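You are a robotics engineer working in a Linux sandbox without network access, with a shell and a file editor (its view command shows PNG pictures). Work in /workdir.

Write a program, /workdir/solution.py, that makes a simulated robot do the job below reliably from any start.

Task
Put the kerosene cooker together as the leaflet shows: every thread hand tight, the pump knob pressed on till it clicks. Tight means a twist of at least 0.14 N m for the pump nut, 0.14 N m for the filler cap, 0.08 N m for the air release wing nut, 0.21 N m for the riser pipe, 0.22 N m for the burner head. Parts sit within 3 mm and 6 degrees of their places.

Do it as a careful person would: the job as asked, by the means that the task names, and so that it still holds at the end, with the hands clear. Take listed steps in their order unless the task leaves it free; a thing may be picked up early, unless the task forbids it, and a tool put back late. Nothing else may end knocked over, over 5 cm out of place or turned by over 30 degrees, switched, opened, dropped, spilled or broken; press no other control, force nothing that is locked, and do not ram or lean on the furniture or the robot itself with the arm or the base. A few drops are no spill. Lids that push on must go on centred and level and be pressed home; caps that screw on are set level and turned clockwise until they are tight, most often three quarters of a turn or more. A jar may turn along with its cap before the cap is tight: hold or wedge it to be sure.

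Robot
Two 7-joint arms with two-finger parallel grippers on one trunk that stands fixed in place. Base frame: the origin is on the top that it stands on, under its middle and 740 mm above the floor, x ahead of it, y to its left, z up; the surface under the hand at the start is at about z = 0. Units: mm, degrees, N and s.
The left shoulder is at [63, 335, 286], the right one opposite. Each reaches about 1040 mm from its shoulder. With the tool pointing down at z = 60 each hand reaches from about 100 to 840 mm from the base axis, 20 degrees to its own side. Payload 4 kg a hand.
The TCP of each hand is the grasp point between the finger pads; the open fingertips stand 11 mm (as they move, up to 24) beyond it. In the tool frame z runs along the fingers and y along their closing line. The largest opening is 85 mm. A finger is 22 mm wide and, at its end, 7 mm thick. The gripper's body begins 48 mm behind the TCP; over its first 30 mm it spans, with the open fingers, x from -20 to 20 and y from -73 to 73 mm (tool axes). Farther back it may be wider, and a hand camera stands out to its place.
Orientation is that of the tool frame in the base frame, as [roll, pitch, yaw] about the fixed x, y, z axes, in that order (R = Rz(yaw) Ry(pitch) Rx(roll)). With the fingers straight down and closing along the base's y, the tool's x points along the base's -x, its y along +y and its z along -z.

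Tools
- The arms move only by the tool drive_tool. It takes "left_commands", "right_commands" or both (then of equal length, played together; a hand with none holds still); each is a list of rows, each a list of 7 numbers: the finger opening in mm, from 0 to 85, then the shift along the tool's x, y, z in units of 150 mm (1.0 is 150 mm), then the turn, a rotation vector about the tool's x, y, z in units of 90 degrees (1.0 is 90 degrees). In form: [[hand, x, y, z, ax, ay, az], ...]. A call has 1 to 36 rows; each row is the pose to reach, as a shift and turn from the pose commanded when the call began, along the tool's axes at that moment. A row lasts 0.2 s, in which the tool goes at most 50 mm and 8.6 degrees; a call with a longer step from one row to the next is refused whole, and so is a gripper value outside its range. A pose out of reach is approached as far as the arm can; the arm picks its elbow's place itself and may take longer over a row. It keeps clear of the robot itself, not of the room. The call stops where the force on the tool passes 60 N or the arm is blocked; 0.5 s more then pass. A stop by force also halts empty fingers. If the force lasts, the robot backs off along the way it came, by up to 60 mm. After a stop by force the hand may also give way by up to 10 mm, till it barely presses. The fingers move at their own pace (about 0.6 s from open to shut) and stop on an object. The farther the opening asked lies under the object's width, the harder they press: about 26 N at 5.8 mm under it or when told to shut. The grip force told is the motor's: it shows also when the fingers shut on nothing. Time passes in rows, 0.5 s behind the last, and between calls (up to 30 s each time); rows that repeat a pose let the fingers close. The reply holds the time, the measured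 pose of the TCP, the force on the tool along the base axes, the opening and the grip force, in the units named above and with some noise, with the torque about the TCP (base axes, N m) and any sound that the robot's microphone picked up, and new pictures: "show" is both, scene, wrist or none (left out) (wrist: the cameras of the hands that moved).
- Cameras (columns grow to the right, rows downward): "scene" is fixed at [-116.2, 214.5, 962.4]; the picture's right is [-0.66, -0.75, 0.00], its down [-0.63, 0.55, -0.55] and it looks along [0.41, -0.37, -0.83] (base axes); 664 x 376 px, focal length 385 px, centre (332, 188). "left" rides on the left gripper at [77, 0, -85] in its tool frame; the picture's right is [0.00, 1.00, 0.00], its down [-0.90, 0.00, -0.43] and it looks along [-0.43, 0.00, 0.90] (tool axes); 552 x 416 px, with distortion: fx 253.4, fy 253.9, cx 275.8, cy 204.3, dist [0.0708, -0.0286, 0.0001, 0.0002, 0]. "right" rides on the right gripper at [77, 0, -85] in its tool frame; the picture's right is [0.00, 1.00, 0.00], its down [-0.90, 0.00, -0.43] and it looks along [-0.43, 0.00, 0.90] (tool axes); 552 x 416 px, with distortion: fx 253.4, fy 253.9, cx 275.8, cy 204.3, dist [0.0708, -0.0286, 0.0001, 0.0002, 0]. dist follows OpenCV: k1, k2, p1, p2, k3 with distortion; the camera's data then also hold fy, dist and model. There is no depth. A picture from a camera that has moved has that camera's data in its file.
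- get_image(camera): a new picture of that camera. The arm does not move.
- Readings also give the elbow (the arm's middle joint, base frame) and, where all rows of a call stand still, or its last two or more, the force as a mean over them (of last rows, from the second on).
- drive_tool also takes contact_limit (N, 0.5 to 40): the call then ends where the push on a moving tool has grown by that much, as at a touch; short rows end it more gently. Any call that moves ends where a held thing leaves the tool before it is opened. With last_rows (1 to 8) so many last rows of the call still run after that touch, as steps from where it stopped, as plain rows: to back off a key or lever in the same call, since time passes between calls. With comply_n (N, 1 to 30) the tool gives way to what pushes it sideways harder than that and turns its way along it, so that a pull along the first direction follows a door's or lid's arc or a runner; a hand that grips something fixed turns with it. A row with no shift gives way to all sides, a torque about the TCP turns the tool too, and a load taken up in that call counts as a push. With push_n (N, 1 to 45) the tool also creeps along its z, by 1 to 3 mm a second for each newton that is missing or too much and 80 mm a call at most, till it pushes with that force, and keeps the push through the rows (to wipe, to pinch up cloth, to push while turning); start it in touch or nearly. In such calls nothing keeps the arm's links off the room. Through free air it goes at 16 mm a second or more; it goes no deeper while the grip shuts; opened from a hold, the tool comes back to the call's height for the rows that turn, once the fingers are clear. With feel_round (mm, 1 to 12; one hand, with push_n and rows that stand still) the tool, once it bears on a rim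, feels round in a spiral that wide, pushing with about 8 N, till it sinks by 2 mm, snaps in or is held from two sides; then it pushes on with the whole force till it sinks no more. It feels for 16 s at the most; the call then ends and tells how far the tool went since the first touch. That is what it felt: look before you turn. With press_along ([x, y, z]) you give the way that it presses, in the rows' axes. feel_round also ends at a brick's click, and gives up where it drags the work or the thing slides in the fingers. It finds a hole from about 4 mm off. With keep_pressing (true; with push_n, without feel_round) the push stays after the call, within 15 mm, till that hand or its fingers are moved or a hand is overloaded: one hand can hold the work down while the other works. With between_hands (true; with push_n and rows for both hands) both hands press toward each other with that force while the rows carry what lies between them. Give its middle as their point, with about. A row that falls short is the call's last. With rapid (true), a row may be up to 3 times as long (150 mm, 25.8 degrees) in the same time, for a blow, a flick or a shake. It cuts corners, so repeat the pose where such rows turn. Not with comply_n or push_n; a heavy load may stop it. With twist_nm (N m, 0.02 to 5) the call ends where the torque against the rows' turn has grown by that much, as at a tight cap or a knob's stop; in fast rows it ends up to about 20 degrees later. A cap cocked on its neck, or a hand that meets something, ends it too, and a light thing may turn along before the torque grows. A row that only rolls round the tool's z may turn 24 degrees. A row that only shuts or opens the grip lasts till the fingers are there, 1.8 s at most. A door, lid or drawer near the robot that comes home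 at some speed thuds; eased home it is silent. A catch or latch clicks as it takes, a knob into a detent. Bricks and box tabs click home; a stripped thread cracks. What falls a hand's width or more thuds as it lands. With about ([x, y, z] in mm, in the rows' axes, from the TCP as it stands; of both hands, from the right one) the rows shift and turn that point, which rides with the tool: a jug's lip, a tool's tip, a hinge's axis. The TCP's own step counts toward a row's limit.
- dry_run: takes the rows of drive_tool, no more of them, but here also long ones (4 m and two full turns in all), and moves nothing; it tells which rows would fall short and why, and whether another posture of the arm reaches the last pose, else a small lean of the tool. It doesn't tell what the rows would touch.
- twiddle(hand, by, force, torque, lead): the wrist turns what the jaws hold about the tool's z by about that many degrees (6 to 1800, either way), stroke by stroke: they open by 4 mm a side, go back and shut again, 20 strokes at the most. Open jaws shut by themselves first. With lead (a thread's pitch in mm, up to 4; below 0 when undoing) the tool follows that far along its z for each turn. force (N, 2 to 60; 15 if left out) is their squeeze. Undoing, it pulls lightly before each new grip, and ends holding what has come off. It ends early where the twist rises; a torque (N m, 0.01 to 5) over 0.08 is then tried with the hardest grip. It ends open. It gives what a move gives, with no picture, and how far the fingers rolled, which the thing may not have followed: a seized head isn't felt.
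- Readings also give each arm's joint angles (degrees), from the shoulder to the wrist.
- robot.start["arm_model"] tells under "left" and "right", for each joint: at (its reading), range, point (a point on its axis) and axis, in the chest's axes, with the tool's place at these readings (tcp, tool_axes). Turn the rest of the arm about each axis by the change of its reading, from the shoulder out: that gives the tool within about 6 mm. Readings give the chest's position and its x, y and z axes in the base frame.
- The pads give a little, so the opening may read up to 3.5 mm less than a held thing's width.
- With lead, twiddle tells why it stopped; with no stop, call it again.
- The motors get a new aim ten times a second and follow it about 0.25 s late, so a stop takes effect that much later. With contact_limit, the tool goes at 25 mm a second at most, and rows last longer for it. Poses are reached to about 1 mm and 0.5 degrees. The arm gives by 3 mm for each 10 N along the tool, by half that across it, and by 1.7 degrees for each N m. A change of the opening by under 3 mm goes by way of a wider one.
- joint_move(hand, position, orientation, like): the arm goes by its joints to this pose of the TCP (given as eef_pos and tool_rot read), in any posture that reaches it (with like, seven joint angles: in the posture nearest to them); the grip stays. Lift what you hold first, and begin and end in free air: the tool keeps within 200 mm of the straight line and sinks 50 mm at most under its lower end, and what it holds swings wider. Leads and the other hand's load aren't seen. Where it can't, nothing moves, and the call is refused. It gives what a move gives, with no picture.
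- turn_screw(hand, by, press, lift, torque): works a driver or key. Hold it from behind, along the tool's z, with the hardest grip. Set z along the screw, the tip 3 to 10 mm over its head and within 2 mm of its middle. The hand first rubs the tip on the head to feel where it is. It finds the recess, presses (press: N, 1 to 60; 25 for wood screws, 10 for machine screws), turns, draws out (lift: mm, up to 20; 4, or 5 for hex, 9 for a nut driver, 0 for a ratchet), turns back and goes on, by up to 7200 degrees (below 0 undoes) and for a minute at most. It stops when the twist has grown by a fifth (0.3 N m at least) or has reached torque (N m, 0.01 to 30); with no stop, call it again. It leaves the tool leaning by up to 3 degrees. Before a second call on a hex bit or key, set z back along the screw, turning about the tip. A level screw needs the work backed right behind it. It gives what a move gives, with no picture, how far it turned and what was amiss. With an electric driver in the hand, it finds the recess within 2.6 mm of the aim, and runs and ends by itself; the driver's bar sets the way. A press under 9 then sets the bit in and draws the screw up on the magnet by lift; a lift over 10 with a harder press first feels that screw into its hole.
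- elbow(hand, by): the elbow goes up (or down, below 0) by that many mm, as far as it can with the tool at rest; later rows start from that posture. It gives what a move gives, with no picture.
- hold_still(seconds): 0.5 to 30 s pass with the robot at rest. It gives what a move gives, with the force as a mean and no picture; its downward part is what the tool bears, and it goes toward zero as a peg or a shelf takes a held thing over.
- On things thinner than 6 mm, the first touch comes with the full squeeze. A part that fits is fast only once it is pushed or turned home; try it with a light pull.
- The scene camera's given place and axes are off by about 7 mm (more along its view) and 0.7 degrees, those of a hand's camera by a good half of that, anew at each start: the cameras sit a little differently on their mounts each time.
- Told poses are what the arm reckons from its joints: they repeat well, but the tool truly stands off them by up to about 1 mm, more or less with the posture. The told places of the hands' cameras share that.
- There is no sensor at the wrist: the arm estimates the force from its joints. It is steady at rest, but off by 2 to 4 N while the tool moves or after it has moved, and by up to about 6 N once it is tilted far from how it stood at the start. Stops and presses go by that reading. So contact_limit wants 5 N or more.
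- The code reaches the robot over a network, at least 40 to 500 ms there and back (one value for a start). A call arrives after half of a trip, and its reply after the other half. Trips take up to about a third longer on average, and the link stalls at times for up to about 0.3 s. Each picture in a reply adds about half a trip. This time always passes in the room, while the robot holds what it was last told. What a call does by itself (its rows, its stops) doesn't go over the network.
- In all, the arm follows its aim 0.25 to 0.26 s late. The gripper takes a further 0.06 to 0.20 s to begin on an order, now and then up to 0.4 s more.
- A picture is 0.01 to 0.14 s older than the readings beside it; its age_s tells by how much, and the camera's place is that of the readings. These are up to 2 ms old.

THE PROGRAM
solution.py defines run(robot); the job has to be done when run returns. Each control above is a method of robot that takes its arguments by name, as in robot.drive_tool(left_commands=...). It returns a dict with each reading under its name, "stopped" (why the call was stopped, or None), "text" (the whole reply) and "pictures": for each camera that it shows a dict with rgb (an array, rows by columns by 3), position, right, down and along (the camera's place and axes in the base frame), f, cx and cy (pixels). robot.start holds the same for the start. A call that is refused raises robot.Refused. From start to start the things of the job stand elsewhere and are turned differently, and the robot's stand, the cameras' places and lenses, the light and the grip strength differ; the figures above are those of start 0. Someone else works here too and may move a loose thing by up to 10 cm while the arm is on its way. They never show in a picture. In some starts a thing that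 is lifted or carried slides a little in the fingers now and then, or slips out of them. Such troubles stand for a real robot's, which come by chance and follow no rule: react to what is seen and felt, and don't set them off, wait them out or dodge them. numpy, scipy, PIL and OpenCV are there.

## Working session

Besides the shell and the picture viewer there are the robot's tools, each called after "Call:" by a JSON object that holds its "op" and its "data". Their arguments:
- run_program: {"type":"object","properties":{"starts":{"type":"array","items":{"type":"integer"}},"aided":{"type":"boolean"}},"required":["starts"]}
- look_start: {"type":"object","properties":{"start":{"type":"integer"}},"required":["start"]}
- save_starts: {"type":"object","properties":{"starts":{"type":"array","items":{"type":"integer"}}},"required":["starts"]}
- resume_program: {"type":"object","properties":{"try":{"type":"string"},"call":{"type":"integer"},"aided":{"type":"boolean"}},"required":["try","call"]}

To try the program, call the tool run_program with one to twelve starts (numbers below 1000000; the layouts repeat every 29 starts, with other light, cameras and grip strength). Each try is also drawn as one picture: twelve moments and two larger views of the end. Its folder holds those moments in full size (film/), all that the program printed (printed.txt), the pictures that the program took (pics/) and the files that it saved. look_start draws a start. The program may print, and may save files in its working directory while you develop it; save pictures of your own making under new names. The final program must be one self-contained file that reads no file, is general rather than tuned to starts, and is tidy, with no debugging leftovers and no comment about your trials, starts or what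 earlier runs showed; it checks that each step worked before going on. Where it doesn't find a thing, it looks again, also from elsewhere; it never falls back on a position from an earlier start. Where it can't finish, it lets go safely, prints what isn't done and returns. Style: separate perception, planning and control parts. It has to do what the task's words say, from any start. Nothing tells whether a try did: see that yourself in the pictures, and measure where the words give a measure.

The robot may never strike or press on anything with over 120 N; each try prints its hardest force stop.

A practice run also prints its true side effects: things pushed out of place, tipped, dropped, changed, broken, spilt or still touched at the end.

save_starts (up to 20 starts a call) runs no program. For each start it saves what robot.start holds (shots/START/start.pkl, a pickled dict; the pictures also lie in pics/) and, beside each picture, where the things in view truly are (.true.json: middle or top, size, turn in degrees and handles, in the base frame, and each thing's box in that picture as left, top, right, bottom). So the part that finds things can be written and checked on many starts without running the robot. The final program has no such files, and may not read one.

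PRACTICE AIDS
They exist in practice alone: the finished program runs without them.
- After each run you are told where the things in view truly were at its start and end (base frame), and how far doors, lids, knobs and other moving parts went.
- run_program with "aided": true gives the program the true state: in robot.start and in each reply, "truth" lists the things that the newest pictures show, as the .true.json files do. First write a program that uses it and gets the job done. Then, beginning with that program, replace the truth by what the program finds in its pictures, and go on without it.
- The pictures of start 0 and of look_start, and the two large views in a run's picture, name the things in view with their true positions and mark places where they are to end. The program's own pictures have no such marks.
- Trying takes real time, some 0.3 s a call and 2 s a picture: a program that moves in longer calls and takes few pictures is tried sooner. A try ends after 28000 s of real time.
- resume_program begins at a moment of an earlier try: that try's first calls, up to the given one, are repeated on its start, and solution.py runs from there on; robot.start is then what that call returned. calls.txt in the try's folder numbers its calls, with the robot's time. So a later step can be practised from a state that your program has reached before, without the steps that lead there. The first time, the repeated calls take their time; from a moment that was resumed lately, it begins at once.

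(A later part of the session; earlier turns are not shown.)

```bash
cd /workdir; cat src/k_grasp.py src/l_arm.py
```

```text
LEANS = (0, *(side * lean for lean in (8, 16, 25, 35, 42, 50, 58, 75, 90, 122, 130, 138, 145, 165) for side in (-1, 1)), 180)
PICK_GAP, SEAT_GAP = 15.0, 7.0      # by how much the open fingers clear a part, on the table and on the cooker
STAND_OFFS = (120, 95, 70)          # how far from a part the hand stops to look at it
HOVER = 25.0                        # how far above its entry a part stops to be lined up


@dataclass(frozen=True, eq=False)
class Grip:
    hold: Hold
    pose: np.ndarray    # of the tool, in the part's frame
    merit: float        # the share of the hold that the pads cover well


@lru_cache(maxsize=None)
def grips(hold, lean):
    """The ways to close on a hold with the tool leaning from the part's axis by some degrees, the best first."""
    axes = turn(Y, lean) @ turn(X, 180)
    across, along = axes[:3, 0], axes[:3, 2]
    if abs(lean) < 60:
        ends = lattice(span(14, 2), [0], hold.floor + 11 * abs(across[2]) + np.arange(hold.high - hold.floor))
    else:
        ends = lattice(span(14, 1), [0], np.arange(hold.low - 6, hold.high + 6))
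        ends = ends[ends[:, 0] * np.sign(along[0]) + 11 * abs(across[0]) < hold.width / 2 + 0.5]
    band = np.linspace(hold.low, hold.high, 13)[:, None] * Z - ends[:, None]
    sideways, depth = band @ across, -band @ along
    cover = np.clip((11 - np.abs(sideways)) / 5, 0, 1) * np.clip(depth / 2.5, 0, 1) * (depth < 36)
    merits = cover.mean(1) - 0.01 * np.abs(sideways.mean(1)) - 0.001 * depth.mean(1)
    frame = turn(Z, hold.frame[0]) @ shift(y=hold.frame[1])
    return [Grip(hold, frame @ shift(*ends[k] - fingertip(hold.width) * along) @ axes, merits[k])
            for k in np.argsort(-merits) if merits[k] > hold.least and (hold.is_end or abs(lean) == 90)]


def turning_width(kind, hold):
    """How far apart the fingers must be to turn around a part."""
    return hold.width if hold.is_round else 2 * kind.hull[:, 0].max()


def squared_up(pose):
    """The same pose of a round part, turned about its axis so that its y is level."""
    up = pose[2, :3]
    return pose @ turn(Z, heading(up)) if math.hypot(up[0], up[1]) > 0.01 else pose


def turned_like(kind, pose, like):
    """The same pose of a part, turned about its axis to be as near as it can to another."""
    spin = heading(pose[:3, :3].T @ like[:3, 0])
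    return pose @ turn(Z, spin - wrapped(spin, kind.period) if kind.period else spin)


@dataclass
class Plan:
    """How an arm takes a part and where it brings it: to its seat, or to a spot on the table for a better grip."""
    cost: float
    linkage: Linkage
    grip: Grip
    part: np.ndarray            # the pose of the part, turned about its axis as the grip needs it
    spot: np.ndarray = None     # its pose on the table, if it doesn't go to its seat


class Planner:
    """Finds grips that fit both where a part lies and where it goes."""

    def __init__(self, room, linkages):
        self.room, self.linkages = room, linkages
        self.shunned = []   # the arms and poses of the tool with which an attempt has failed
        self.made_way = {}  # for each arm, points of the other in some postures in which that can wait
        self.outlooks = {}

    def stand_off(self, linkage, tool):
        return next(filter(None, (posture(linkage, tool @ shift(z=-back)) for back in STAND_OFFS)), None)

    def lift_needed(self, kind, part):
        """How far a part has to rise to clear what stands around it."""
        return max(60, self.room.height_around(part[:3, 3], kind.radius + 100) + 25 - carry(part, kind.hull)[:, 2].min())

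    def stance(self, linkage, kind, part, grip, gap):
        """What speaks against a hand holding a part at a pose, coming or leaving; infinite if it can't."""
        room, tool, width = self.room, part @ grip.pose, min(85.0, grip.hold.width + gap)
        hand, here = carry(tool, hand_points(width)), posture(linkage, tool)
        back = here and self.stand_off(linkage, tool)
        if not back or hand[:, 2].min() < 0.5 or hand[hand_points(width)[:, 2] < -20, 2].min() < 8:
            return math.inf
        clear, spare = math.inf, -math.inf
        for others in self.made_way[linkage]:
            spare = max(spare, min(robot_gap(linkage, end.joints, width, others) for end in (here, back))) if spare < 25 else spare
        for pose, opening in ((tool, width), (tool, grip.hold.width), (tool @ shift(z=-50), width)):
            clear = min(clear, room.clearance(pose, opening)) if clear > 0.5 and spare > -12 else 0
        if clear <= 0.5:
            return math.inf
        needed = self.lift_needed(kind, part)
        top = raised(linkage, tool, needed)
        short = needed - (top.pose[2, 3] - tool[2, 3] if top else 0)
        distrust = sum(1.5 * max(0.0, 1 - pose_gap(tool, pose, radius) / 400)
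                       for arm, pose in self.shunned for radius in ((200, 0) if arm is linkage else (200,)))
        return (3 / (1 + clear) + max(0.0, 1 - spare / 25) + 0.1 * room.trespass(np.concatenate([hand, carry(back.pose, hand_points(width))]))
                + short / 25 + (STAND_OFFS[0] - np.linalg.norm((back.pose - tool)[:3, 3])) / 50
                + abs(here.joints[6]) / 300 + 0.2 * (abs(here.joints[5]) < 15) + distrust)

    def picks(self, linkage, thing, hold, lean):
        """For each grip of that lean that can take the part: the cost, and the part's pose as the grip needs it."""
        kind, ways, best = thing.kind, grips(hold, lean), {}
        overhang = flat_distance(carry(thing.pose, (hold.low + hold.high) / 2 * Z), thing.middle)
        tips = np.array([carry(grip.pose, np.concatenate([pad.corners for pad in pads(hold.width)])) for grip in ways]).reshape(-1, 3)
        for spin in np.arange(0, 360, kind.period or 15) if ways else ():
            part = (thing.pose if kind.period else squared_up(thing.pose)) @ turn(Z, spin)
            points = carry(part, tips)
            fits = (points[:, 2] - floor_under(points, self.room.things)).reshape(len(ways), -1).min(1) > 0.9
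            if fits.any():
                grip = ways[np.argmax(fits)]
                cost = self.stance(linkage, kind, part, grip, PICK_GAP) + 3 * (1 - grip.merit) + overhang / 15
                cost += abs((part @ grip.pose)[2, 1]) + max(0.0, tilt_of(part @ grip.pose @ turn(X, 180)) - 35) / 20
                if cost < best.get(grip, (math.inf,))[0]:
                    best[grip] = cost, part
        return best

    def seating(self, linkage, grip, step, tank):
        """The cost of seating a part, its turn about its axis as it goes on, and the sweep of a screwing stroke."""
        kind, pitch = step.kind, 10 if step.thread else step.kind.period or 15
        seat = tank @ step.place @ shift(z=1 if step.thread else 2.5)
        gap = SEAT_GAP + (turning_width(kind, grip.hold) - grip.hold.width if step.thread else 0)
        spins = np.arange(0, 360, pitch)
        costs = np.array([self.stance(linkage, kind, seat @ turn(Z, spin), grip, gap) for spin in spins])
        hover = tank @ shift(*step.at, step.entry + HOVER + 5)
        starts = np.array([0 if posture(linkage, hover @ turn(Z, spin) @ grip.pose) else math.inf for spin in spins])
        if not step.thread:
            return (costs + starts).min(), spins[np.argmin(costs + starts)], 0
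        best = math.inf, 0, 0
        for sweep in range(40, 241, pitch) if grip.hold.is_round else (kind.period,):
            worst = np.max([np.roll(costs, k) for k in range(sweep // pitch + 1)], axis=0) + starts + 100 / sweep
            best = min(best, (worst.min(), spins[np.argmin(worst)], sweep))
        return best

    def spots(self, linkage, thing, finishers):
        """Open places on the table that this arm reaches with ease, and so does one that can seat the part."""
        cells = self.room.cells
        awkward = [np.maximum(0, np.abs(np.linalg.norm(cells - arm.foot[:2], axis=1) - 440) - 130) for arm in (linkage, *finishers)]
        room = self.room.elbow_room()
        worth = np.minimum(room, 80 + thing.kind.radius) - awkward[0] - np.min(awkward[1:], axis=0) - 0.02 * cdist(cells, [thing.middle[:2]])[:, 0]
        worth += 0.4 * np.minimum(0, cdist(cells, self.room.feet[:, :2]).min(1) - 280)
        worth[room < thing.kind.radius + 8] = -math.inf
        for _ in range(3):
            if worth.max() > -120:
                spot = cells[np.argmax(worth)]
                worth[np.linalg.norm(cells - spot, axis=1) < 90] = -math.inf
                yield spot

    def outlook(self, thing):
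        """How much harder than usual it will be to take a lying part with a grip that can raise it."""
        key = thing.pose.round(1).tobytes()
        if key not in self.outlooks:
            lean = min(LEANS, key=lambda lean: abs(tilt_of(thing.pose) - 40 - lean))
            costs = [cost for linkage, hold, side in itertools.product(self.linkages, thing.kind.holds, (1, -1)) if hold.steepest > 0
                     for cost, _ in self.picks(linkage, thing, hold, side * (lean if hold.is_end else 90)).values()]
            self.outlooks[key] = np.clip(min(costs, default=math.inf) - 4, 0, 15)
        return self.outlooks[key]

    def staging(self, linkage, grip, thing, tilts, spots):
        """The cost of setting a part down at one of some tilts, and its pose there."""
        kind, best = thing.kind, (math.inf, None)
        for tilt in tilts:
            lying = turn(grip.pose[:3, 1], tilt)
            slant = tilt_of(lying @ grip.pose @ turn(X, 180))
            for (rank, spot), spin in itertools.product(enumerate(spots), range(0, 360, 30)) if slant < 60 else ():
                axes = turn(Z, spin) @ lying
                cost = abs(tilt) / 30 + 0.2 * rank + max(0.0, slant - 35) / 20 + 2 * abs(axes[:2, 2] @ unit(spot - linkage.foot[:2]))
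                if cost < best[0]:
                    part = settled(kind, shift(*spot) @ axes @ shift(*-kind.middle), self.room.things)
                    cost += self.stance(linkage, kind, part, grip, SEAT_GAP)
                    if tilt and cost < best[0]:
                        cost += self.outlook(Thing(kind, part))
                    best = min(best, (cost, part), key=lambda entry: entry[0])
        return best

    def stowing(self, linkage, grip, kind, holes):
        """The cost of standing a rod in one of some holes, and its pose there."""
        parts = [shift(*hole) @ turn(Z, spin) for hole in holes for spin in range(0, 360, 15)]
        return min(((2 + self.stance(linkage, kind, part, grip, SEAT_GAP), part) for part in parts),
                   key=lambda entry: entry[0], default=(math.inf, None))

    def choose(self, thing, step, tank, most_tilt, last_used):
        """The best plan for a part, or None; it may be set down on the way at any tilt up to `most_tilt`."""
        self.room.refresh(without=thing)
        kind, self.outlooks = thing.kind, {}
        for linkage, other in itertools.permutations(self.linkages):
            self.made_way[linkage] = [skeleton(other, goal.joints)[0] for goal in parkings(self.room, other, linkage)[::7]] or [column(other)]
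        seating = lru_cache(maxsize=None)(lambda linkage, grip: self.seating(linkage, grip, step, tank)[0])
        tilts = sorted({side * rest for rest in kind.rests for side in (1, -1) if rest <= most_tilt})
        holes = free_holes(self.room.things) if kind in RODS and not in_rack(thing, self.room.things) else []

        @lru_cache(maxsize=None)
        def spots(linkage):
            able = ([arm for arm in self.linkages if seating(arm, grip) < math.inf] for lean in LEANS[:7] for grip in grips(kind.holds[0], lean)[:1])
            return list(self.spots(linkage, thing, next(filter(None, able), self.linkages)))

        best = Plan(math.inf, None, None, None)
        for lean, hold, linkage in itertools.product(LEANS, kind.holds, self.linkages):
            direct = abs(lean) / (2.5 if step.thread else 4 if 0 in tilts else 12) + 0.5 * (linkage is not last_used)
            if abs(lean) > hold.steepest or kind in SMALL_PARTS and 1 < tilt_of(thing.pose) < 45:
                direct = math.inf
            staged = 5 + abs(lean) / 40 if tilts or holes else math.inf
            if min(direct, staged) + 0.6 < best.cost and abs(abs(lean) - tilt_of(thing.pose)) < 62:
                for grip, (cost, part) in self.picks(linkage, thing, hold, lean).items():
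                    if cost + direct < best.cost:
                        best = min(best, Plan(cost + direct + seating(linkage, grip), linkage, grip, part), key=lambda plan: plan.cost)
                    if cost + staged < best.cost:
                        extra, spot = min(self.staging(linkage, grip, thing, tilts, spots(linkage)),
                                          self.stowing(linkage, grip, kind, holes if direct < math.inf else []), key=lambda entry: entry[0])
                        best = min(best, Plan(cost + staged + extra, linkage, grip, part, spot), key=lambda plan: plan.cost)
        self.room.refresh()
        return best if best.cost < math.inf else None


# =============================================================================
# Control: the arms
# =============================================================================

class Setback(Exception):
    """Something didn't work out as planned; `spot` tells where a part was lost, if one was."""

    def __init__(self, message, spot=None):
        super().__init__(message)
        self.spot = spot


class Impasse(Exception):
    """The job can't be finished."""


@dataclass
class Load:
    """A part in a hand."""
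    kind: Kind
    grip: Grip          # as it was planned
    held: np.ndarray    # its pose in the tool's frame, as it was last seen
    origin: np.ndarray  # where it was taken from


class Arm:
    """One arm with its hand and camera; `aim` is the pose that the tool was last told to take."""

    def __init__(self, robot, side):
        self.robot, self.side, self.load, self.sounds = robot, side, None, []
        self.linkage = Linkage(robot.start["arm_model"][side], np.array(robot.start["chest position"]))
        self.note(robot.start)
        self.aim, self.opening = self.pose, min(85.0, self.width)
        self.told_mount = inverse(self.pose) @ camera_pose(robot.start["pictures"][side])
        self.lens = Lens(self.told_mount)

    def note(self, reply):
        read = {key[len(self.side) + 1:]: value for key, value in reply.items() if key.startswith(self.side)}
        self.pose = pose_of(read["eef_pos"], Rotation.from_euler("xyz", read["tool_rot"], degrees=True).as_matrix())
        self.joints, self.width, self.squeeze = np.array(read["joint angles"]), read["width"], read["gripper_force"]
        self.twist = read["wrist_torque"][2]
        self.fell_short = any("out of reach" in key for key in read)
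        self.sounds.append(str(reply.get("heard", "")))

    def call(self, control, **arguments):
        try:
            reply = getattr(self.robot, control)(**arguments)
        except self.robot.Refused as refusal:
            raise Setback(f"the {self.side} arm refused a move ({refusal})") from None
        before = self.pose[:3, 3]
        self.note(reply)
        if self.load and not self.holds(self.load.grip.hold):
            self.aim, way, hold, self.load = self.pose, self.pose[:3, 3] - before, self.load.grip.hold, None
            self.grip(hold.width + SEAT_GAP)
            raise Setback("it slipped out of the fingers", self.pose[:3, 3] - min(200, np.linalg.norm(way)) * unit(way))
        return reply

    def holds(self, hold):
        return self.width > hold.width - min(4.5, 0.45 * hold.width)

    @property
    def posture(self):
        return Posture(self.joints, self.aim)

    @property
    def outline(self):
        return skeleton(self.linkage, self.joints)[0]

    @property
    def cargo(self):
        """Points of the part in the hand, in the tool's frame."""
        if not self.load:
            return np.zeros((0, 3))
        return carry(self.load.held, self.load.kind.points[::1 + len(self.load.kind.points) // 200])

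    def drive(self, poses, opening=None, **options):
        """Lead the tool through the poses, a row each, and then set the fingers; tell whether it was stopped."""
        rows = [(self.opening, pose) for pose in poses]
        if opening is not None:
            rows.append((float(np.clip(opening, 0, 85)), poses[-1] if poses else self.aim))
        for first in range(0, len(rows), 36):
            openings, goals = zip(*rows[first:first + 36])
            steps = [inverse(self.aim) @ goal for goal in goals]
            commands = np.c_[openings, [step[:3, 3] / 150 for step in steps], unwrapped(map(rotation_vector, steps)) / 90]
            self.reply = self.call("drive_tool", **{self.side + "_commands": commands.round(6).tolist()}, **options)
            stopped = self.reply["stopped"]
            if stopped or "push_n" in options:
                self.aim = nearest_on_way([self.aim, *goals], self.pose) if "row's line" in str(stopped) else self.pose
                return True
            self.aim, self.opening = goals[-1], openings[-1]
            if self.fell_short and np.linalg.norm((self.pose - self.aim)[:3, 3]) > 3:
                self.aim = self.pose
                raise Setback(f"the {self.side} arm fell short of its aim")
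        return False

    def glide(self, pose, pace=35):
        """Go to a pose along a straight line, at most `pace` millimetres a row."""
        if self.drive(straight_line(self.aim, pose, pace)):
            raise Setback(f"the {self.side} hand met something")

    def probe(self, pose, force, pace=2):
        """Go slowly toward a pose until the hand meets a force; tell whether it did."""
        return self.drive(straight_line(self.aim, pose, pace), contact_limit=force)

    def feel_round(self):
        """Rub a held part in a spiral on what it bears on, until it sinks in."""
        self.drive([self.aim] * 2, push_n=8, feel_round=4, press_along=(-self.aim[2, :3]).tolist())

    def swing(self, goal):
        """Go to a posture by the joints."""
        angles = Rotation.from_matrix(goal.pose[:3, :3]).as_euler("xyz", degrees=True)
        stopped = self.call("joint_move", hand=self.side, position=goal.pose[:3, 3].tolist(),
                            orientation=angles.tolist(), like=goal.joints.tolist())["stopped"]
        self.aim = self.pose if stopped else goal.pose
        if stopped:
            raise Setback(f"the {self.side} arm was stopped on its way")

    def follow(self, route):
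        for goal in route.postures:
            if goes_straight(self.posture, goal):
                self.glide(goal.pose)
            else:
                self.swing(goal)

    def grip(self, opening):
        self.drive([], opening)

    def lift_elbow(self):
        """Rolling the hand to and fro lets the elbow sag sideways; bring it back on top, clear of the work."""
        if abs(self.joints[2]) > 30:
            self.glide((raised(self.linkage, self.aim, CRUISE - self.aim[2, 3]) or self.posture).pose)
            self.call("elbow", hand=self.side, by=300)

    def look(self):
        """Take a picture, in free air."""
        self.drive([self.aim], show="wrist")
        picture = self.reply["pictures"][self.side]
        self.aim = pose_of(self.pose[:3, 3], camera_pose(picture)[:3, :3] @ self.told_mount[:3, :3].T)
        return View(picture, self.lens, self.aim, self.width)
```

```bash
cd /workdir; cat src/m_bench.py
```

```text
# =============================================================================
# Control: getting about, and keeping track of where things are
# =============================================================================

class Bench:
    """Both arms in their room."""

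    AHEAD = np.array([400.0, 0.0, 0.0])     # where the search for the work begins

    def __init__(self, robot):
        self.arms = [Arm(robot, side) for side in ("left", "right")]
        self.room = Room([arm.linkage.foot for arm in self.arms])
        self.cameras, self.tank = [], None
        self.fitted = {}    # the parts on the cooker, each with its pose on the tank
        self.mirages = []   # accounts of parts that a near look didn't bear out
        self.doubts = []    # accounts that it neither bore out nor refuted

    def arm_of(self, linkage):
        return next(arm for arm in self.arms if arm.linkage is linkage)

    def partner(self, arm):
        return next(other for other in self.arms if other is not arm)

    def route(self, arm, goal):
        return plan_route(self.room, arm.linkage, arm.posture, goal, arm.opening, arm.cargo, self.partner(arm).outline)

    def park(self, arm, goals):
        """Bring an arm to the first of some postures to which it has a safe way."""
        for goal in goals[:6]:
            route = self.route(arm, goal)
            if not route.blocked and route.trespass < 10:
                return arm.follow(route)

    def make_way(self, arm, busy):
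        """Move an arm aside if that brings it clearly farther from some points."""
        def crowding(joints):
            return np.sum(np.maximum(0, 1 - cdist(skeleton(arm.linkage, joints)[0][14:], busy).min(1) / 330) ** 2)

        arm.lift_elbow()
        wanted = 0.7 * crowding(arm.joints) - 0.1
        goals = [goal for goal in parkings(self.room, arm.linkage, self.partner(arm).linkage) if crowding(goal.joints) < wanted]
        self.park(arm, sorted(goals, key=lambda goal: crowding(goal.joints) + abs(goal.joints[0] - arm.joints[0]) / 300))

    def travel(self, arm, pose, daring=True):
        """Bring a tool to a pose, with the other arm out of the way; only a daring move may graze what no picture showed."""
        goal, partner = posture(arm.linkage, pose), self.partner(arm)
        if goal is None:
            raise Setback(f"the {arm.side} arm can't reach the place")
        arm.lift_elbow()
        way = np.linspace(arm.joints, goal.joints, 5)
        self.make_way(partner, np.concatenate([skeleton(arm.linkage, joints)[0][14:] for joints in way]))
        route = self.route(arm, goal)
        if route.blocked and daring:
            self.park(partner, parkings(self.room, partner.linkage, arm.linkage))
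            route = self.route(arm, goal)
        if route.blocked or route.trespass > 10 and not daring:
            raise Setback(f"the {arm.side} arm has no free way")
        arm.follow(route)

    def look(self, arm):
        view = arm.look().mask_fingers()
        self.room.carve(view)
        self.room.refresh()
        return view

    def view_from(self, arm, pose):
        """A picture from a pose, or None if the hand can't get there safely."""
        goal = posture(arm.linkage, pose)
        if goal is None or not is_free(self.room, arm.linkage, goal, self.partner(arm).linkage):
            return None
        try:
            self.travel(arm, pose, daring=False)
            if arm.opening < 85:
                arm.grip(85)
            return self.look(arm)
        except Setback:
            return None

    def explore(self, coverage, middle, radius, count, thorough=False):
        """Take up to so many pictures of the table around a point, each from where it adds most."""
        views = []
        for _ in range(count):
            for linkage, pose in coverage.ranked(middle, radius, thorough):
                view = self.view_from(self.arm_of(linkage), pose)
                if view:
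                    coverage.add(view, linkage)
                    views.append(view)
                    break
            else:
                break
        return views

    def first_views(self, arm):
        """Look around on the spot, and learn from the pictures how the camera sits and how it sees the table."""
        roll, views = turn(Z, -60 * np.sign(arm.joints[6] * arm.linkage.signs[6])), []
        for opening in (85, 45, 12):
            arm.drive(straight_line(arm.aim, arm.aim @ roll, 1) if views else [], opening)
            views.append(arm.look())
        calibrate_on_pads(views)
        arm.lens.learn_table([view.mask_fingers() for view in views])
        for view in views:
            self.room.carve(view)
        self.room.refresh()
        self.cameras.append((arm.linkage, views[0]))
        return views

    def views_around(self, point, height, arms=None):
        """Pictures of a point from up to three sides, each taken only when it is asked for."""
        def effort(arm):
            return abs(flat_distance(arm.linkage.foot, point) - 450) + 0.4 * flat_distance(arm.aim[:3, 3], point)

        sides = []
        for arm, rise in itertools.product(arms or sorted(self.arms, key=effort), (0, 90)):
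            out = (point - arm.linkage.foot) * [1, 1, 0]
            stand = arm.linkage.foot + unit(out) * np.clip(np.linalg.norm(out), 260, 640) + (height + rise) * Z
            rolls = sorted((-120, 0, 120), key=lambda roll: abs(roll + arm.joints[6] * arm.linkage.signs[6]))
            for side in heading(out) + np.array(rolls) if flat_distance(stand, point) < 130 else ():
                view = all(abs(wrapped(side - other)) > 65 for other in sides) and self.view_from(arm, hand_down(stand, side))
                if view:
                    sides.append(side)
                    yield view

    def tank_views(self, arm):
        """Look at the tank from all around, and correct the camera's mount by it."""
        views = list(self.views_around(self.tank.middle, 175, [arm]))
        if len(views) > 1:
            self.tank.pose = calibrate_on_tank(views, self.tank.pose, self.room.apart_from(self.tank))
        return views

    def survey(self):
        """Find the tank and everything that belongs to it."""
        views = [view for arm in self.arms for view in self.first_views(arm)]
        coverage = Coverage(self.room, self.cameras, views)
        for radius in (450, 600, 800):
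            views += self.explore(coverage, self.AHEAD, radius, 5)
            self.tank = find_large(views, Chart(views, self.AHEAD, radius + 150, 5.0), TANK, [])
            if self.tank and self.tank.quality > LIKELY:
                break
        else:
            raise Impasse("the tank is nowhere to be seen")
        self.room.add(self.tank)
        views += self.explore(coverage, self.tank.middle, 600, 12)
        self.list_large(views, (BOARD, RACK, PAN_SUPPORT), self.tank.middle, 750)
        for arm in self.arms:
            views += self.tank_views(arm)
        self.list_large(views, (BOARD, RACK, PAN_SUPPORT), self.tank.middle, 750)
        self.list_small(views, SMALL_PARTS, self.tank.middle, 630)
        for thing in sorted(self.loose(*SMALL_PARTS), key=lambda thing: -thing.quality):
            self.settle(views, thing.kind, self.tank.middle, 630)

    def loose(self, *kinds):
        return [thing for thing in self.room.things if thing.kind in kinds and thing not in self.fitted]

    def list_large(self, views, kinds, middle, radius):
        """Find some large things anew around a point, and the rods with their holder."""
        chart = Chart(views, middle, radius, 5.0)
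        for kind in kinds:
            stale = self.loose(kind) + [rod for rod in self.loose(*RODS) if kind is RACK and in_rack(rod, self.room.things)]
            scenery = [thing for thing in self.room.things if thing not in stale]
            found = find_large(views, chart, kind, scenery, [thing.pose for thing in self.loose(kind)])
            if found and found.quality > np.clip(0.8 * max((thing.quality for thing in stale), default=0), DOUBTFUL, LIKELY):
                self.room.remove(*stale)
                self.room.add(found, *(find_rods(views, found, scenery + [found], stale) if kind is RACK else ()))

    def list_small(self, views, kinds, middle, radius):
        """Find some small parts anew around a point."""
        self.room.remove(*self.loose(*kinds))
        for thing in find_small(views, Chart(views, middle, radius), kinds, self.room.things, self.room.open_ground(), self.mirages):
            self.room.add(thing, *stand_under(thing, self.room.things))

    def likeliest_loose(self, kind):
        return max(self.loose(kind), key=lambda thing: thing.quality, default=None)

    def replace(self, thing, seen):
        """Put a new account of a part in the place of the old; without one, the old was a mirage."""
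        self.room.remove(thing)
        if seen:
            self.room.add(seen, *stand_under(seen, self.room.things))
        else:
            self.mirages.append(thing)
        return seen

    def scrutinise(self, thing, least=FAIR):
        """Look at a doubtful part from near by; tell it if it proves real."""
        views, seen = (), thing
        for view in self.views_around(thing.middle, max(130, thing.points[:, 2].max() + 50)):
            views += (view,)
            seen = find_again(views, thing, self.room.apart_from(thing))
            if seen.quality > SURE and seen.is_level or len(views) > 1 and not 0.2 < seen.quality < SURE:
                break
        seen = Thing(seen.kind, seen.pose, seen.quality, seen.edges, views)
        if least - 0.07 < seen.quality <= least:
            self.doubts.append(seen)
        return self.replace(thing, seen if seen.quality > least else None)

    def settle(self, views, kind, middle, radius):
        """The small part that was listed from some pictures; if a near look refutes it, the next best takes its place."""
        for _ in range(3):
            thing = self.likeliest_loose(kind)
            if not thing or thing.quality > SURE and thing.is_level or self.scrutinise(thing):
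                return self.likeliest_loose(kind)
            self.list_small(views, [kind], middle, radius)
        return None

    def recognise(self, views, kind, middle, radius):
        """The part of a kind that pictures around a point show, or None."""
        if kind in SMALL_PARTS:
            self.list_small(views, [kind], middle, radius)
            return self.settle(views, kind, middle, radius)
        self.list_large(views, [RACK if kind in RODS else kind], middle, radius + RACK.radius)
        stray = kind in RODS and find_stray_rod(views, kind, middle, radius + kind.radius, self.room.things)
        if stray and credible(stray) and not in_rack(stray, self.room.things):
            self.room.add(stray)
            stray = self.scrutinise(stray, SURE - 0.05)
            if stray:
                return stray
        found = self.likeliest_loose(kind)
        return found if found and credible(found) and flat_distance(found.middle, middle) < radius + kind.radius else None

    def search(self, kind, spot=None):
        """Look for a part around the spot where it was lost, if there is one, and then all over the table.

        Only where all that shows nothing does a doubtful sighting count."""
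        coverage, views, stages = Coverage(self.room, self.cameras, []), [], [(self.tank.middle, 650, 12), (self.tank.middle, 800, 8)]
        if spot is not None:
            views, stages = list(itertools.islice(self.views_around(spot, 210), 2)), [(spot, 150, 0), (spot, 330, 5), *stages]
        for middle, radius, count in stages:
            views += self.explore(coverage, middle, radius, count, thorough=True)
            found = views and self.recognise(views, kind, middle, radius)
            if found:
                return found
        found = likeliest(thing for thing in self.doubts if thing.kind is kind)
        if not found:
            raise Impasse(f"the {kind.name} is nowhere to be seen")
        self.doubts.remove(found)
        self.room.add(found)
        return found

    def confirm(self, arm, thing):
        """The part as it shows from a hand that is closing in on it."""
        seen = self.replace(thing, follow_up(self.look(arm), thing, self.room.apart_from(thing)))
        if not seen:
            raise Setback("it isn't where it was seen", thing.middle)
        return seen

    def count_as_fitted(self, thing):
        self.fitted[thing] = inverse(self.tank.pose) @ thing.pose
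        self.room.remove(thing)
        self.room.add(thing)

    def sight_cooker(self, view, in_front):
        """Bring the pose of the tank and of all that is on it up to date."""
        found = find_cooker(view, self.tank.pose, [(thing.kind, place) for thing, place in self.fitted.items()], in_front)
        if found.quality < DOUBTFUL:
            raise Setback("the cooker can't be made out")
        self.tank.pose = found.pose
        for thing, place in self.fitted.items():
            thing.pose = found.pose @ place
        self.room.refresh()
```

```bash
cd /workdir; cat src/n_job.py
```

```text
# =============================================================================
# Control: putting the cooker together
# =============================================================================

SQUEEZE = 8.0           # how far under a part's width the fingers are told to shut
FIRM_TWIST = 0.3        # N m: more than any thread needs, and less than turns the tank along
PECKS = (0, 1.8, -1.8, 3.6, -3.6)   # where along the pads to try a part that lands on a rim
ATTEMPTS = 10


class Job:
    def __init__(self, robot):
        self.bench = Bench(robot)
        self.planner = Planner(self.bench.room, [arm.linkage for arm in self.bench.arms])
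        self.arm, self.goal = self.bench.arms[0], self.bench.arms[0].aim    # the arm that worked last, and where it was sent

    def carry_out(self, step):
        """Fetch the part for a step and mount it; after a setback, find it again and start over."""
        lost, staged, self.planner.shunned = None, False, []
        for _ in range(ATTEMPTS):
            try:
                self.put_back(self.arm)
                thing, lost = self.locate(step, lost), None
                if not step.needs_force and self.is_seated(thing, step):
                    return self.bench.count_as_fitted(thing)
                plan = self.take(thing, step, staged)
                if plan.spot is None:
                    return self.mount(self.arm, step)
                self.set_down(self.arm, plan.spot)
                staged = True
            except Setback as setback:
                print(f"{step.kind.name}: {setback}")
                self.planner.shunned.append((self.arm.linkage, self.goal))
                lost, staged = lost if setback.spot is None else setback.spot, False
        raise Impasse(f"the {step.kind.name} could not be mounted")

    def approach(self, arm, pose):
        self.arm, self.goal = arm, pose
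        self.bench.travel(arm, pose)

    def locate(self, step, lost):
        """Find the part for a step; one that was lost at a spot over its seat may have dropped onto that."""
        if lost is None:
            return self.bench.likeliest_loose(step.kind) or self.bench.search(step.kind)
        if max(flat_distance(point, self.seat_of(step)[:3, 3]) for point in (lost, self.arm.aim[:3, 3])) < 50 + step.kind.radius:
            self.back_off(self.arm, step.kind.holds[0].width + SEAT_GAP)
            seen = self.inspect_seat(self.arm, step)
            if seen.quality > LIKELY or credible(seen) and not step.thread:
                self.bench.room.add(seen)
                return seen
            if seen.quality > FAINT and not step.needs_force and self.is_seated(seen, step):
                self.bench.doubts.append(seen)
        return self.bench.search(step.kind, lost)

    def plan(self, thing, step, staged):
        """How to take a part; one that was set down for a better grip shouldn't be set down the same way again."""
        for most_tilt in [tilt_of(thing.pose) - 45] * staged + [tilt_of(thing.pose) + 10]:
            plan = self.planner.choose(thing, step, self.bench.tank.pose, most_tilt, self.arm.linkage)
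            if plan:
                return plan
        self.bench.room.remove(thing)
        raise Setback("there is no way to take it", thing.middle)

    def take(self, thing, step, staged):
        """Close in on a part, looking at it on the way, and lift it; tell the plan."""
        for allowed in (6, 6, 9, 12):
            plan = self.plan(thing, step, staged)
            arm, part = self.bench.arm_of(plan.linkage), plan.part
            self.approach(arm, self.planner.stand_off(arm.linkage, part @ plan.grip.pose).pose)
            arm.grip(plan.grip.hold.width + PICK_GAP)
            for nearer in (False, True):
                if nearer:
                    arm.glide(part @ plan.grip.pose @ shift(z=-45))
                thing = self.bench.confirm(arm, thing)
                part = turned_like(thing.kind, thing.pose, plan.part)
                if pose_gap(part, plan.part, thing.kind.radius) > allowed:
                    break
            else:
                self.lift(arm, thing, part, plan.grip)
                return plan
        raise Setback("the pictures of it don't agree")

    def lift(self, arm, thing, part, grip):
        tool, opening = part @ grip.pose, arm.opening
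        arrived = not arm.probe(tool, 10, pace=5) or pose_gap(arm.pose, tool, 0) < 2
        if arrived and lies_flat(thing, self.bench.room.things):
            arm.probe(shift(z=-7) @ tool, 5, pace=1)
            arm.glide(shift(z=0.5) @ arm.aim)
        if arrived:
            arm.grip(grip.hold.width - SQUEEZE)
        if not arrived or not arm.holds(grip.hold) or arm.width > grip.hold.width + 2.5:
            arm.grip(opening)
            arm.glide(tool @ shift(z=-60))
            self.bench.replace(thing, None)
            raise Setback("the fingers didn't close on it" if arrived else "the hand met something on the way to it", thing.middle)
        held = inverse(arm.pose) @ part
        arm.load = Load(thing.kind, grip, shift(*(held - inverse(grip.pose))[:3, 3] * [1, 0, 1]) @ inverse(grip.pose), part)
        self.bench.room.remove(thing)
        arm.glide((raised(arm.linkage, tool, self.planner.lift_needed(thing.kind, part)) or self.planner.stand_off(arm.linkage, tool)).pose, 20)

    def check_hold(self, arm):
        """Look at the part in a hand, which may have slid; tell the view."""
        view = arm.look().mask_fingers()
        seen = find_in_hand(view, arm.load.kind, arm.load.held, self.bench.room.things)
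        if seen.quality > DOUBTFUL:
            arm.load.held = seen.pose
        return view

    def back_off(self, arm, opening):
        """Let go, and draw the hand back."""
        arm.load = None
        if arm.opening < opening:
            arm.grip(opening)
        if posture(arm.linkage, arm.aim @ shift(z=-45)):
            arm.glide(arm.aim @ shift(z=-45), 15)

    def lower(self, arm, height, give, offsets=(0,)):
        """Lower the held part until it rests within `give` of a height, trying it at some offsets along the pads."""
        start, aside = arm.aim, unit(np.cross(arm.aim[:3, 1], Z))

        def excess():
            return (arm.pose @ arm.load.held)[2, 3] - height

        for offset in offsets:
            if offset:
                arm.glide(shift(z=start[2, 3] - arm.aim[2, 3]) @ arm.aim, 8)
                arm.glide(shift(*offset * aside) @ start)
            if arm.probe(shift(z=-excess() - 7) @ arm.aim, 6) and excess() <= give:
                return True
        return False

    def set_down(self, arm, spot):
        """Stand the held part on the table, or a rod in its hole."""
        load, in_hole = arm.load, arm.load.kind in RODS and tilt_of(spot) < 30
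        self.approach(arm, shift(z=45) @ spot @ inverse(load.held))
        self.check_hold(arm)
        arm.glide(shift(z=38 if in_hole else 8) @ spot @ inverse(load.held))
        self.lower(arm, spot[2, 3], 15, PECKS if in_hole else (0,))
        self.bench.room.add(Thing(load.kind, spot))
        self.back_off(arm, load.grip.hold.width + SEAT_GAP)

    def put_back(self, arm):
        """Return what a failed attempt has left in a hand, turning the hand as it was when it took it."""
        load = arm.load
        if load:
            spot = pose_of(load.origin[:3, 3], (load.origin @ load.grip.pose @ load.held)[:3, :3])
            lowest = [carry(pose, load.kind.hull)[:, 2].min() for pose in (load.origin, spot)]
            self.set_down(arm, shift(z=lowest[0] - lowest[1]) @ spot)

    def mount(self, arm, step):
        opening = arm.load.grip.hold.width + SEAT_GAP
        spin, sweep = self.insert(arm, step)
        screwing = step.thread and Screwing(arm, step, spin, sweep)
        if screwing:
            self.screw_home(screwing)
        elif step.needs_force:
            self.click_home(arm)
        self.back_off(arm, opening)
        seen = self.inspect_seat(arm, step)
        seated = self.is_seated(seen, step)
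        if screwing and seen.quality > LIKELY and not seated:
            self.return_to(screwing, seen)
            screwing.undo()
        if not step.needs_force and not (credible(seen) and seated):
            raise Setback("it doesn't sit in its place", seen.middle)
        self.bench.count_as_fitted(seen if seen.quality > LIKELY and seated else Thing(step.kind, self.seat_of(step) @ turn(Z, spin)))

    def screw_home(self, screwing):
        """Tighten a part; where the fingers lose it and it stays on its thread, take hold of it there again."""
        seen = None
        for least in (DOUBTFUL, DOUBTFUL, FAIR, LIKELY):
            try:
                if seen:
                    self.return_to(screwing, seen)
                    screwing.take_hold(screwing.angle)
                return screwing.tighten()
            except Setback:
                if screwing.is_off:
                    raise
                self.back_off(screwing.arm, screwing.opening)
                seen = self.inspect_seat(screwing.arm, screwing.step)
                if seen.quality < least:
                    raise
        raise Impasse(f"the {screwing.step.kind.name} can't be screwed home")

    def return_to(self, screwing, seen):
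        """Put the open fingers around a part that is on its thread."""
        arm, tool = screwing.arm, screwing.rejoin(self.seat_of(screwing.step), seen.pose)
        self.approach(arm, tool @ shift(z=-45))
        arm.grip(screwing.opening)
        if arm.probe(tool, 10, pace=5):
            raise Setback("the hand met something on the way to it", seen.middle)

    def align(self, arm, step):
        """Bring the held part to just above what it goes onto; tell its turn there and the sweep of a stroke."""
        load, tank = arm.load, self.bench.tank

        def tool(height):
            return tank.pose @ shift(*step.at, step.entry + height) @ turn(Z, spin) @ inverse(load.held)

        for _ in range(4):
            slid = pose_gap(inverse(load.held), load.grip.pose, 30) > 3
            cost, spin, sweep = self.planner.seating(arm.linkage, Grip(load.grip.hold, inverse(load.held), 1) if slid else load.grip, step, tank.pose)
            if cost == math.inf:
                raise Setback("this grip can't seat it")
            self.approach(arm, tool(HOVER))
            for height, lower, allowed in ((HOVER, 7, 6), (7, 2.5, 2.5)):
                view = self.check_hold(arm)
                self.bench.sight_cooker(view, [(load.kind.solids, view.tool @ load.held)])
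                if pose_gap(arm.aim, tool(height), 20) > allowed:
                    break
                arm.glide(tool(lower), 8)
            else:
                return spin, sweep
        raise Setback("it can't be lined up")

    def insert(self, arm, step):
        """Lower the held part until it rests on its seat or thread; tell its turn and the sweep of a stroke."""
        for by_feel in (False, False, True, True):
            spin, sweep = self.align(arm, step)
            start = arm.aim
            if self.lower(arm, step.rest, step.give, (0,) if by_feel else PECKS):
                return spin, sweep
            if by_feel:
                arm.feel_round()
                if self.lower(arm, step.rest, step.give):
                    return spin, sweep
            arm.glide(shift(z=start[2, 3] - arm.aim[2, 3] + 10) @ arm.aim, 8)
        raise Setback("it doesn't go on")

    def click_home(self, arm):
        for force in (18, 30):
            arm.probe(shift(z=-16) @ arm.aim, force)
            if any("snap" in sound for sound in arm.sounds[-4:]):
                return
        arm.glide(shift(z=30) @ arm.aim, 8)
        raise Setback("it doesn't click")

    def seat_of(self, step):
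        return self.bench.tank.pose @ step.place

    def is_seated(self, thing, step):
        return np.linalg.norm((thing.pose - self.seat_of(step))[:3, 3]) < 2.5 and tilt_of(thing.pose) < 5

    def inspect_seat(self, arm, step):
        """The part as it sits on the cooker; while there is doubt, look at it from other sides too."""
        room, views = self.bench.room, []
        seen = expected = Thing(step.kind, self.seat_of(step), 0.0)
        at_hand = [arm.look().mask_fingers()] if flat_distance(arm.aim[:3, 3], expected.middle) < 130 else []
        room.add(expected)
        try:
            for view in itertools.chain(at_hand, self.bench.views_around(expected.middle, step.seat + step.kind.height + 70)):
                views.append(view)
                self.bench.sight_cooker(view, [expected.body])
                seen = find_on_cooker(views, step.kind, self.seat_of(step), room.apart_from(expected))
                if seen.quality > LIKELY and self.is_seated(seen, step):
                    break
        finally:
            room.remove(expected)
        return seen

    def stand_clear(self):
        """Put down what a hand still holds, and take both hands away from the work."""
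        for arm in self.bench.arms:
            try:
                self.put_back(arm)
                if self.bench.tank:
                    self.bench.make_way(arm, beads([self.bench.tank.middle, self.bench.tank.middle + 500 * Z]))
            except Setback as setback:
                print(f"while standing clear: {setback}")


class Screwing:
    """Turns a part that rests on its thread, stroke by stroke."""

    def __init__(self, arm, step, spin, sweep):
        self.arm, self.step, self.load, self.hold = arm, step, arm.load, arm.load.grip.hold
        self.first, self.last, self.angle, self.turned = spin, spin - sweep, spin, 0.0
        self.frame = shift(*(arm.aim @ arm.load.held)[:3, 3]) @ turn(Z, heading((arm.aim @ arm.load.held)[:3, 0]) - spin)
        self.grip, self.opening = inverse(arm.load.held), turning_width(step.kind, self.hold) + SEAT_GAP
        self.needed, self.is_off = 360 * step.thread.travel / step.thread.pitch, False

    def sunk(self, turned):
        return shift(z=-np.clip(turned, 0, self.needed) * self.step.thread.pitch / 360) @ self.frame

    def stroke(self, end, limit=FIRM_TWIST):
        """Turn the part until an angle or a twist is reached, and let go of it; tell whether it resisted."""
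        arm, turned = self.arm, self.turned + self.angle - end
        poses = arc(shift(z=-0.5) @ self.sunk(turned), self.grip, self.angle, end, gently=turned > self.needed - 120)
        stopped = arm.drive(poses + poses[-1:], twist_nm=limit)
        if stopped:
            middle = (self.angle + end) / 2
            end = middle + heading((inverse(self.frame @ turn(Z, middle)) @ arm.aim @ inverse(self.grip))[:3, 0])
        self.turned, self.angle, twist = self.turned + self.angle - end, end, arm.twist
        arm.load = None
        arm.grip(self.opening)
        return stopped or twist - arm.twist > limit

    def take_hold(self, start):
        """Turn the open hand back to an angle, or as far as a flat part allows, and close it again."""
        arm, period = self.arm, self.step.kind.period
        if not self.hold.is_round:
            start = self.angle + period * int((start - self.angle) / period + 0.03 * np.sign(start - self.angle))
        self.grip, self.frame[2, 3] = self.load.grip.pose, self.step.rest
        poses = arc(self.sunk(self.turned), self.grip, self.angle, start)
        stopped = arm.drive(straight_line(arm.aim, poses[0], 10) + poses[1:], self.hold.width - SQUEEZE)
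        self.angle, self.load.held = start, inverse(self.grip)
        if stopped or not arm.holds(self.hold):
            raise Setback("the fingers lost it between two strokes", self.frame[:3, 3])
        arm.load = self.load

    def tighten(self):
        """Go on until the part resists at the end of its thread.

        A round part may lag behind the pads, and a twist may be felt where there is none, so it has to resist twice."""
        stops, resisted = [], False
        lag, early, proofs = (90, 12, 2) if self.hold.is_round else (-1, 1, 1)
        while self.turned < self.needed + 720:
            overdue = self.turned > self.needed + lag
            sweep = 15 if overdue and not self.hold.is_round else 40 if resisted else 360
            resisted = self.stroke(max(self.last, self.angle - sweep), self.step.thread.tight + 0.06 if overdue else FIRM_TWIST)
            if resisted:
                stops.append(self.turned)
            is_stuck = len(stops) > 2 and stops[-1] - stops[-3] < 25
            if is_stuck or sum(stop > self.needed - early for stop in stops) == proofs:
                return None if self.turned > 0.6 * self.needed else self.undo()
            self.take_hold(self.first)
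        self.pull("the thread didn't catch")

    def rejoin(self, seat, part):
        """Go by the poses at which the seat and the part on it are seen now; tell that of the tool for taking hold."""
        behind = self.first - heading(seat[:3, :3].T @ part[:3, 0])
        self.frame, self.grip = shift(z=self.step.thread.travel) @ seat, self.load.grip.pose
        self.angle = self.first if self.hold.is_round else self.first - behind % self.step.kind.period
        return self.sunk(self.turned) @ turn(Z, self.angle) @ self.grip

    def pull(self, complaint):
        """Pull lightly at the part: it is a setback if it comes off; if it stays, let go of it."""
        arm, start = self.arm, self.arm.aim
        if not arm.probe(shift(z=self.step.entry + 10 - (start @ self.load.held)[2, 3]) @ start, 7):
            self.is_off = True
            raise Setback(complaint)
        arm.load = None
        arm.drive([start], self.opening)

    def undo(self):
        """Unscrew a part that has jammed, and lift it off."""
        self.turned = min(self.turned, self.needed)
        for _ in range(2 + int((self.turned + 100) / (self.first - self.last))):
            self.take_hold(self.last)
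            self.stroke(self.first, 2 * FIRM_TWIST)
        self.take_hold(self.angle)
        self.pull("it jammed on the thread")
        raise Impasse(f"the {self.step.kind.name} neither goes home nor comes off")


def run(robot):
    job, steps = Job(robot), list(STEPS)
    try:
        job.bench.survey()
        while steps:
            job.carry_out(steps[0])
            print(f"{steps.pop(0).kind.name}: done")
    except (Setback, Impasse) as trouble:
        print(f"Stopped: {trouble}. Not done: {', '.join(step.kind.name for step in steps)}.")
    job.stand_clear()
```

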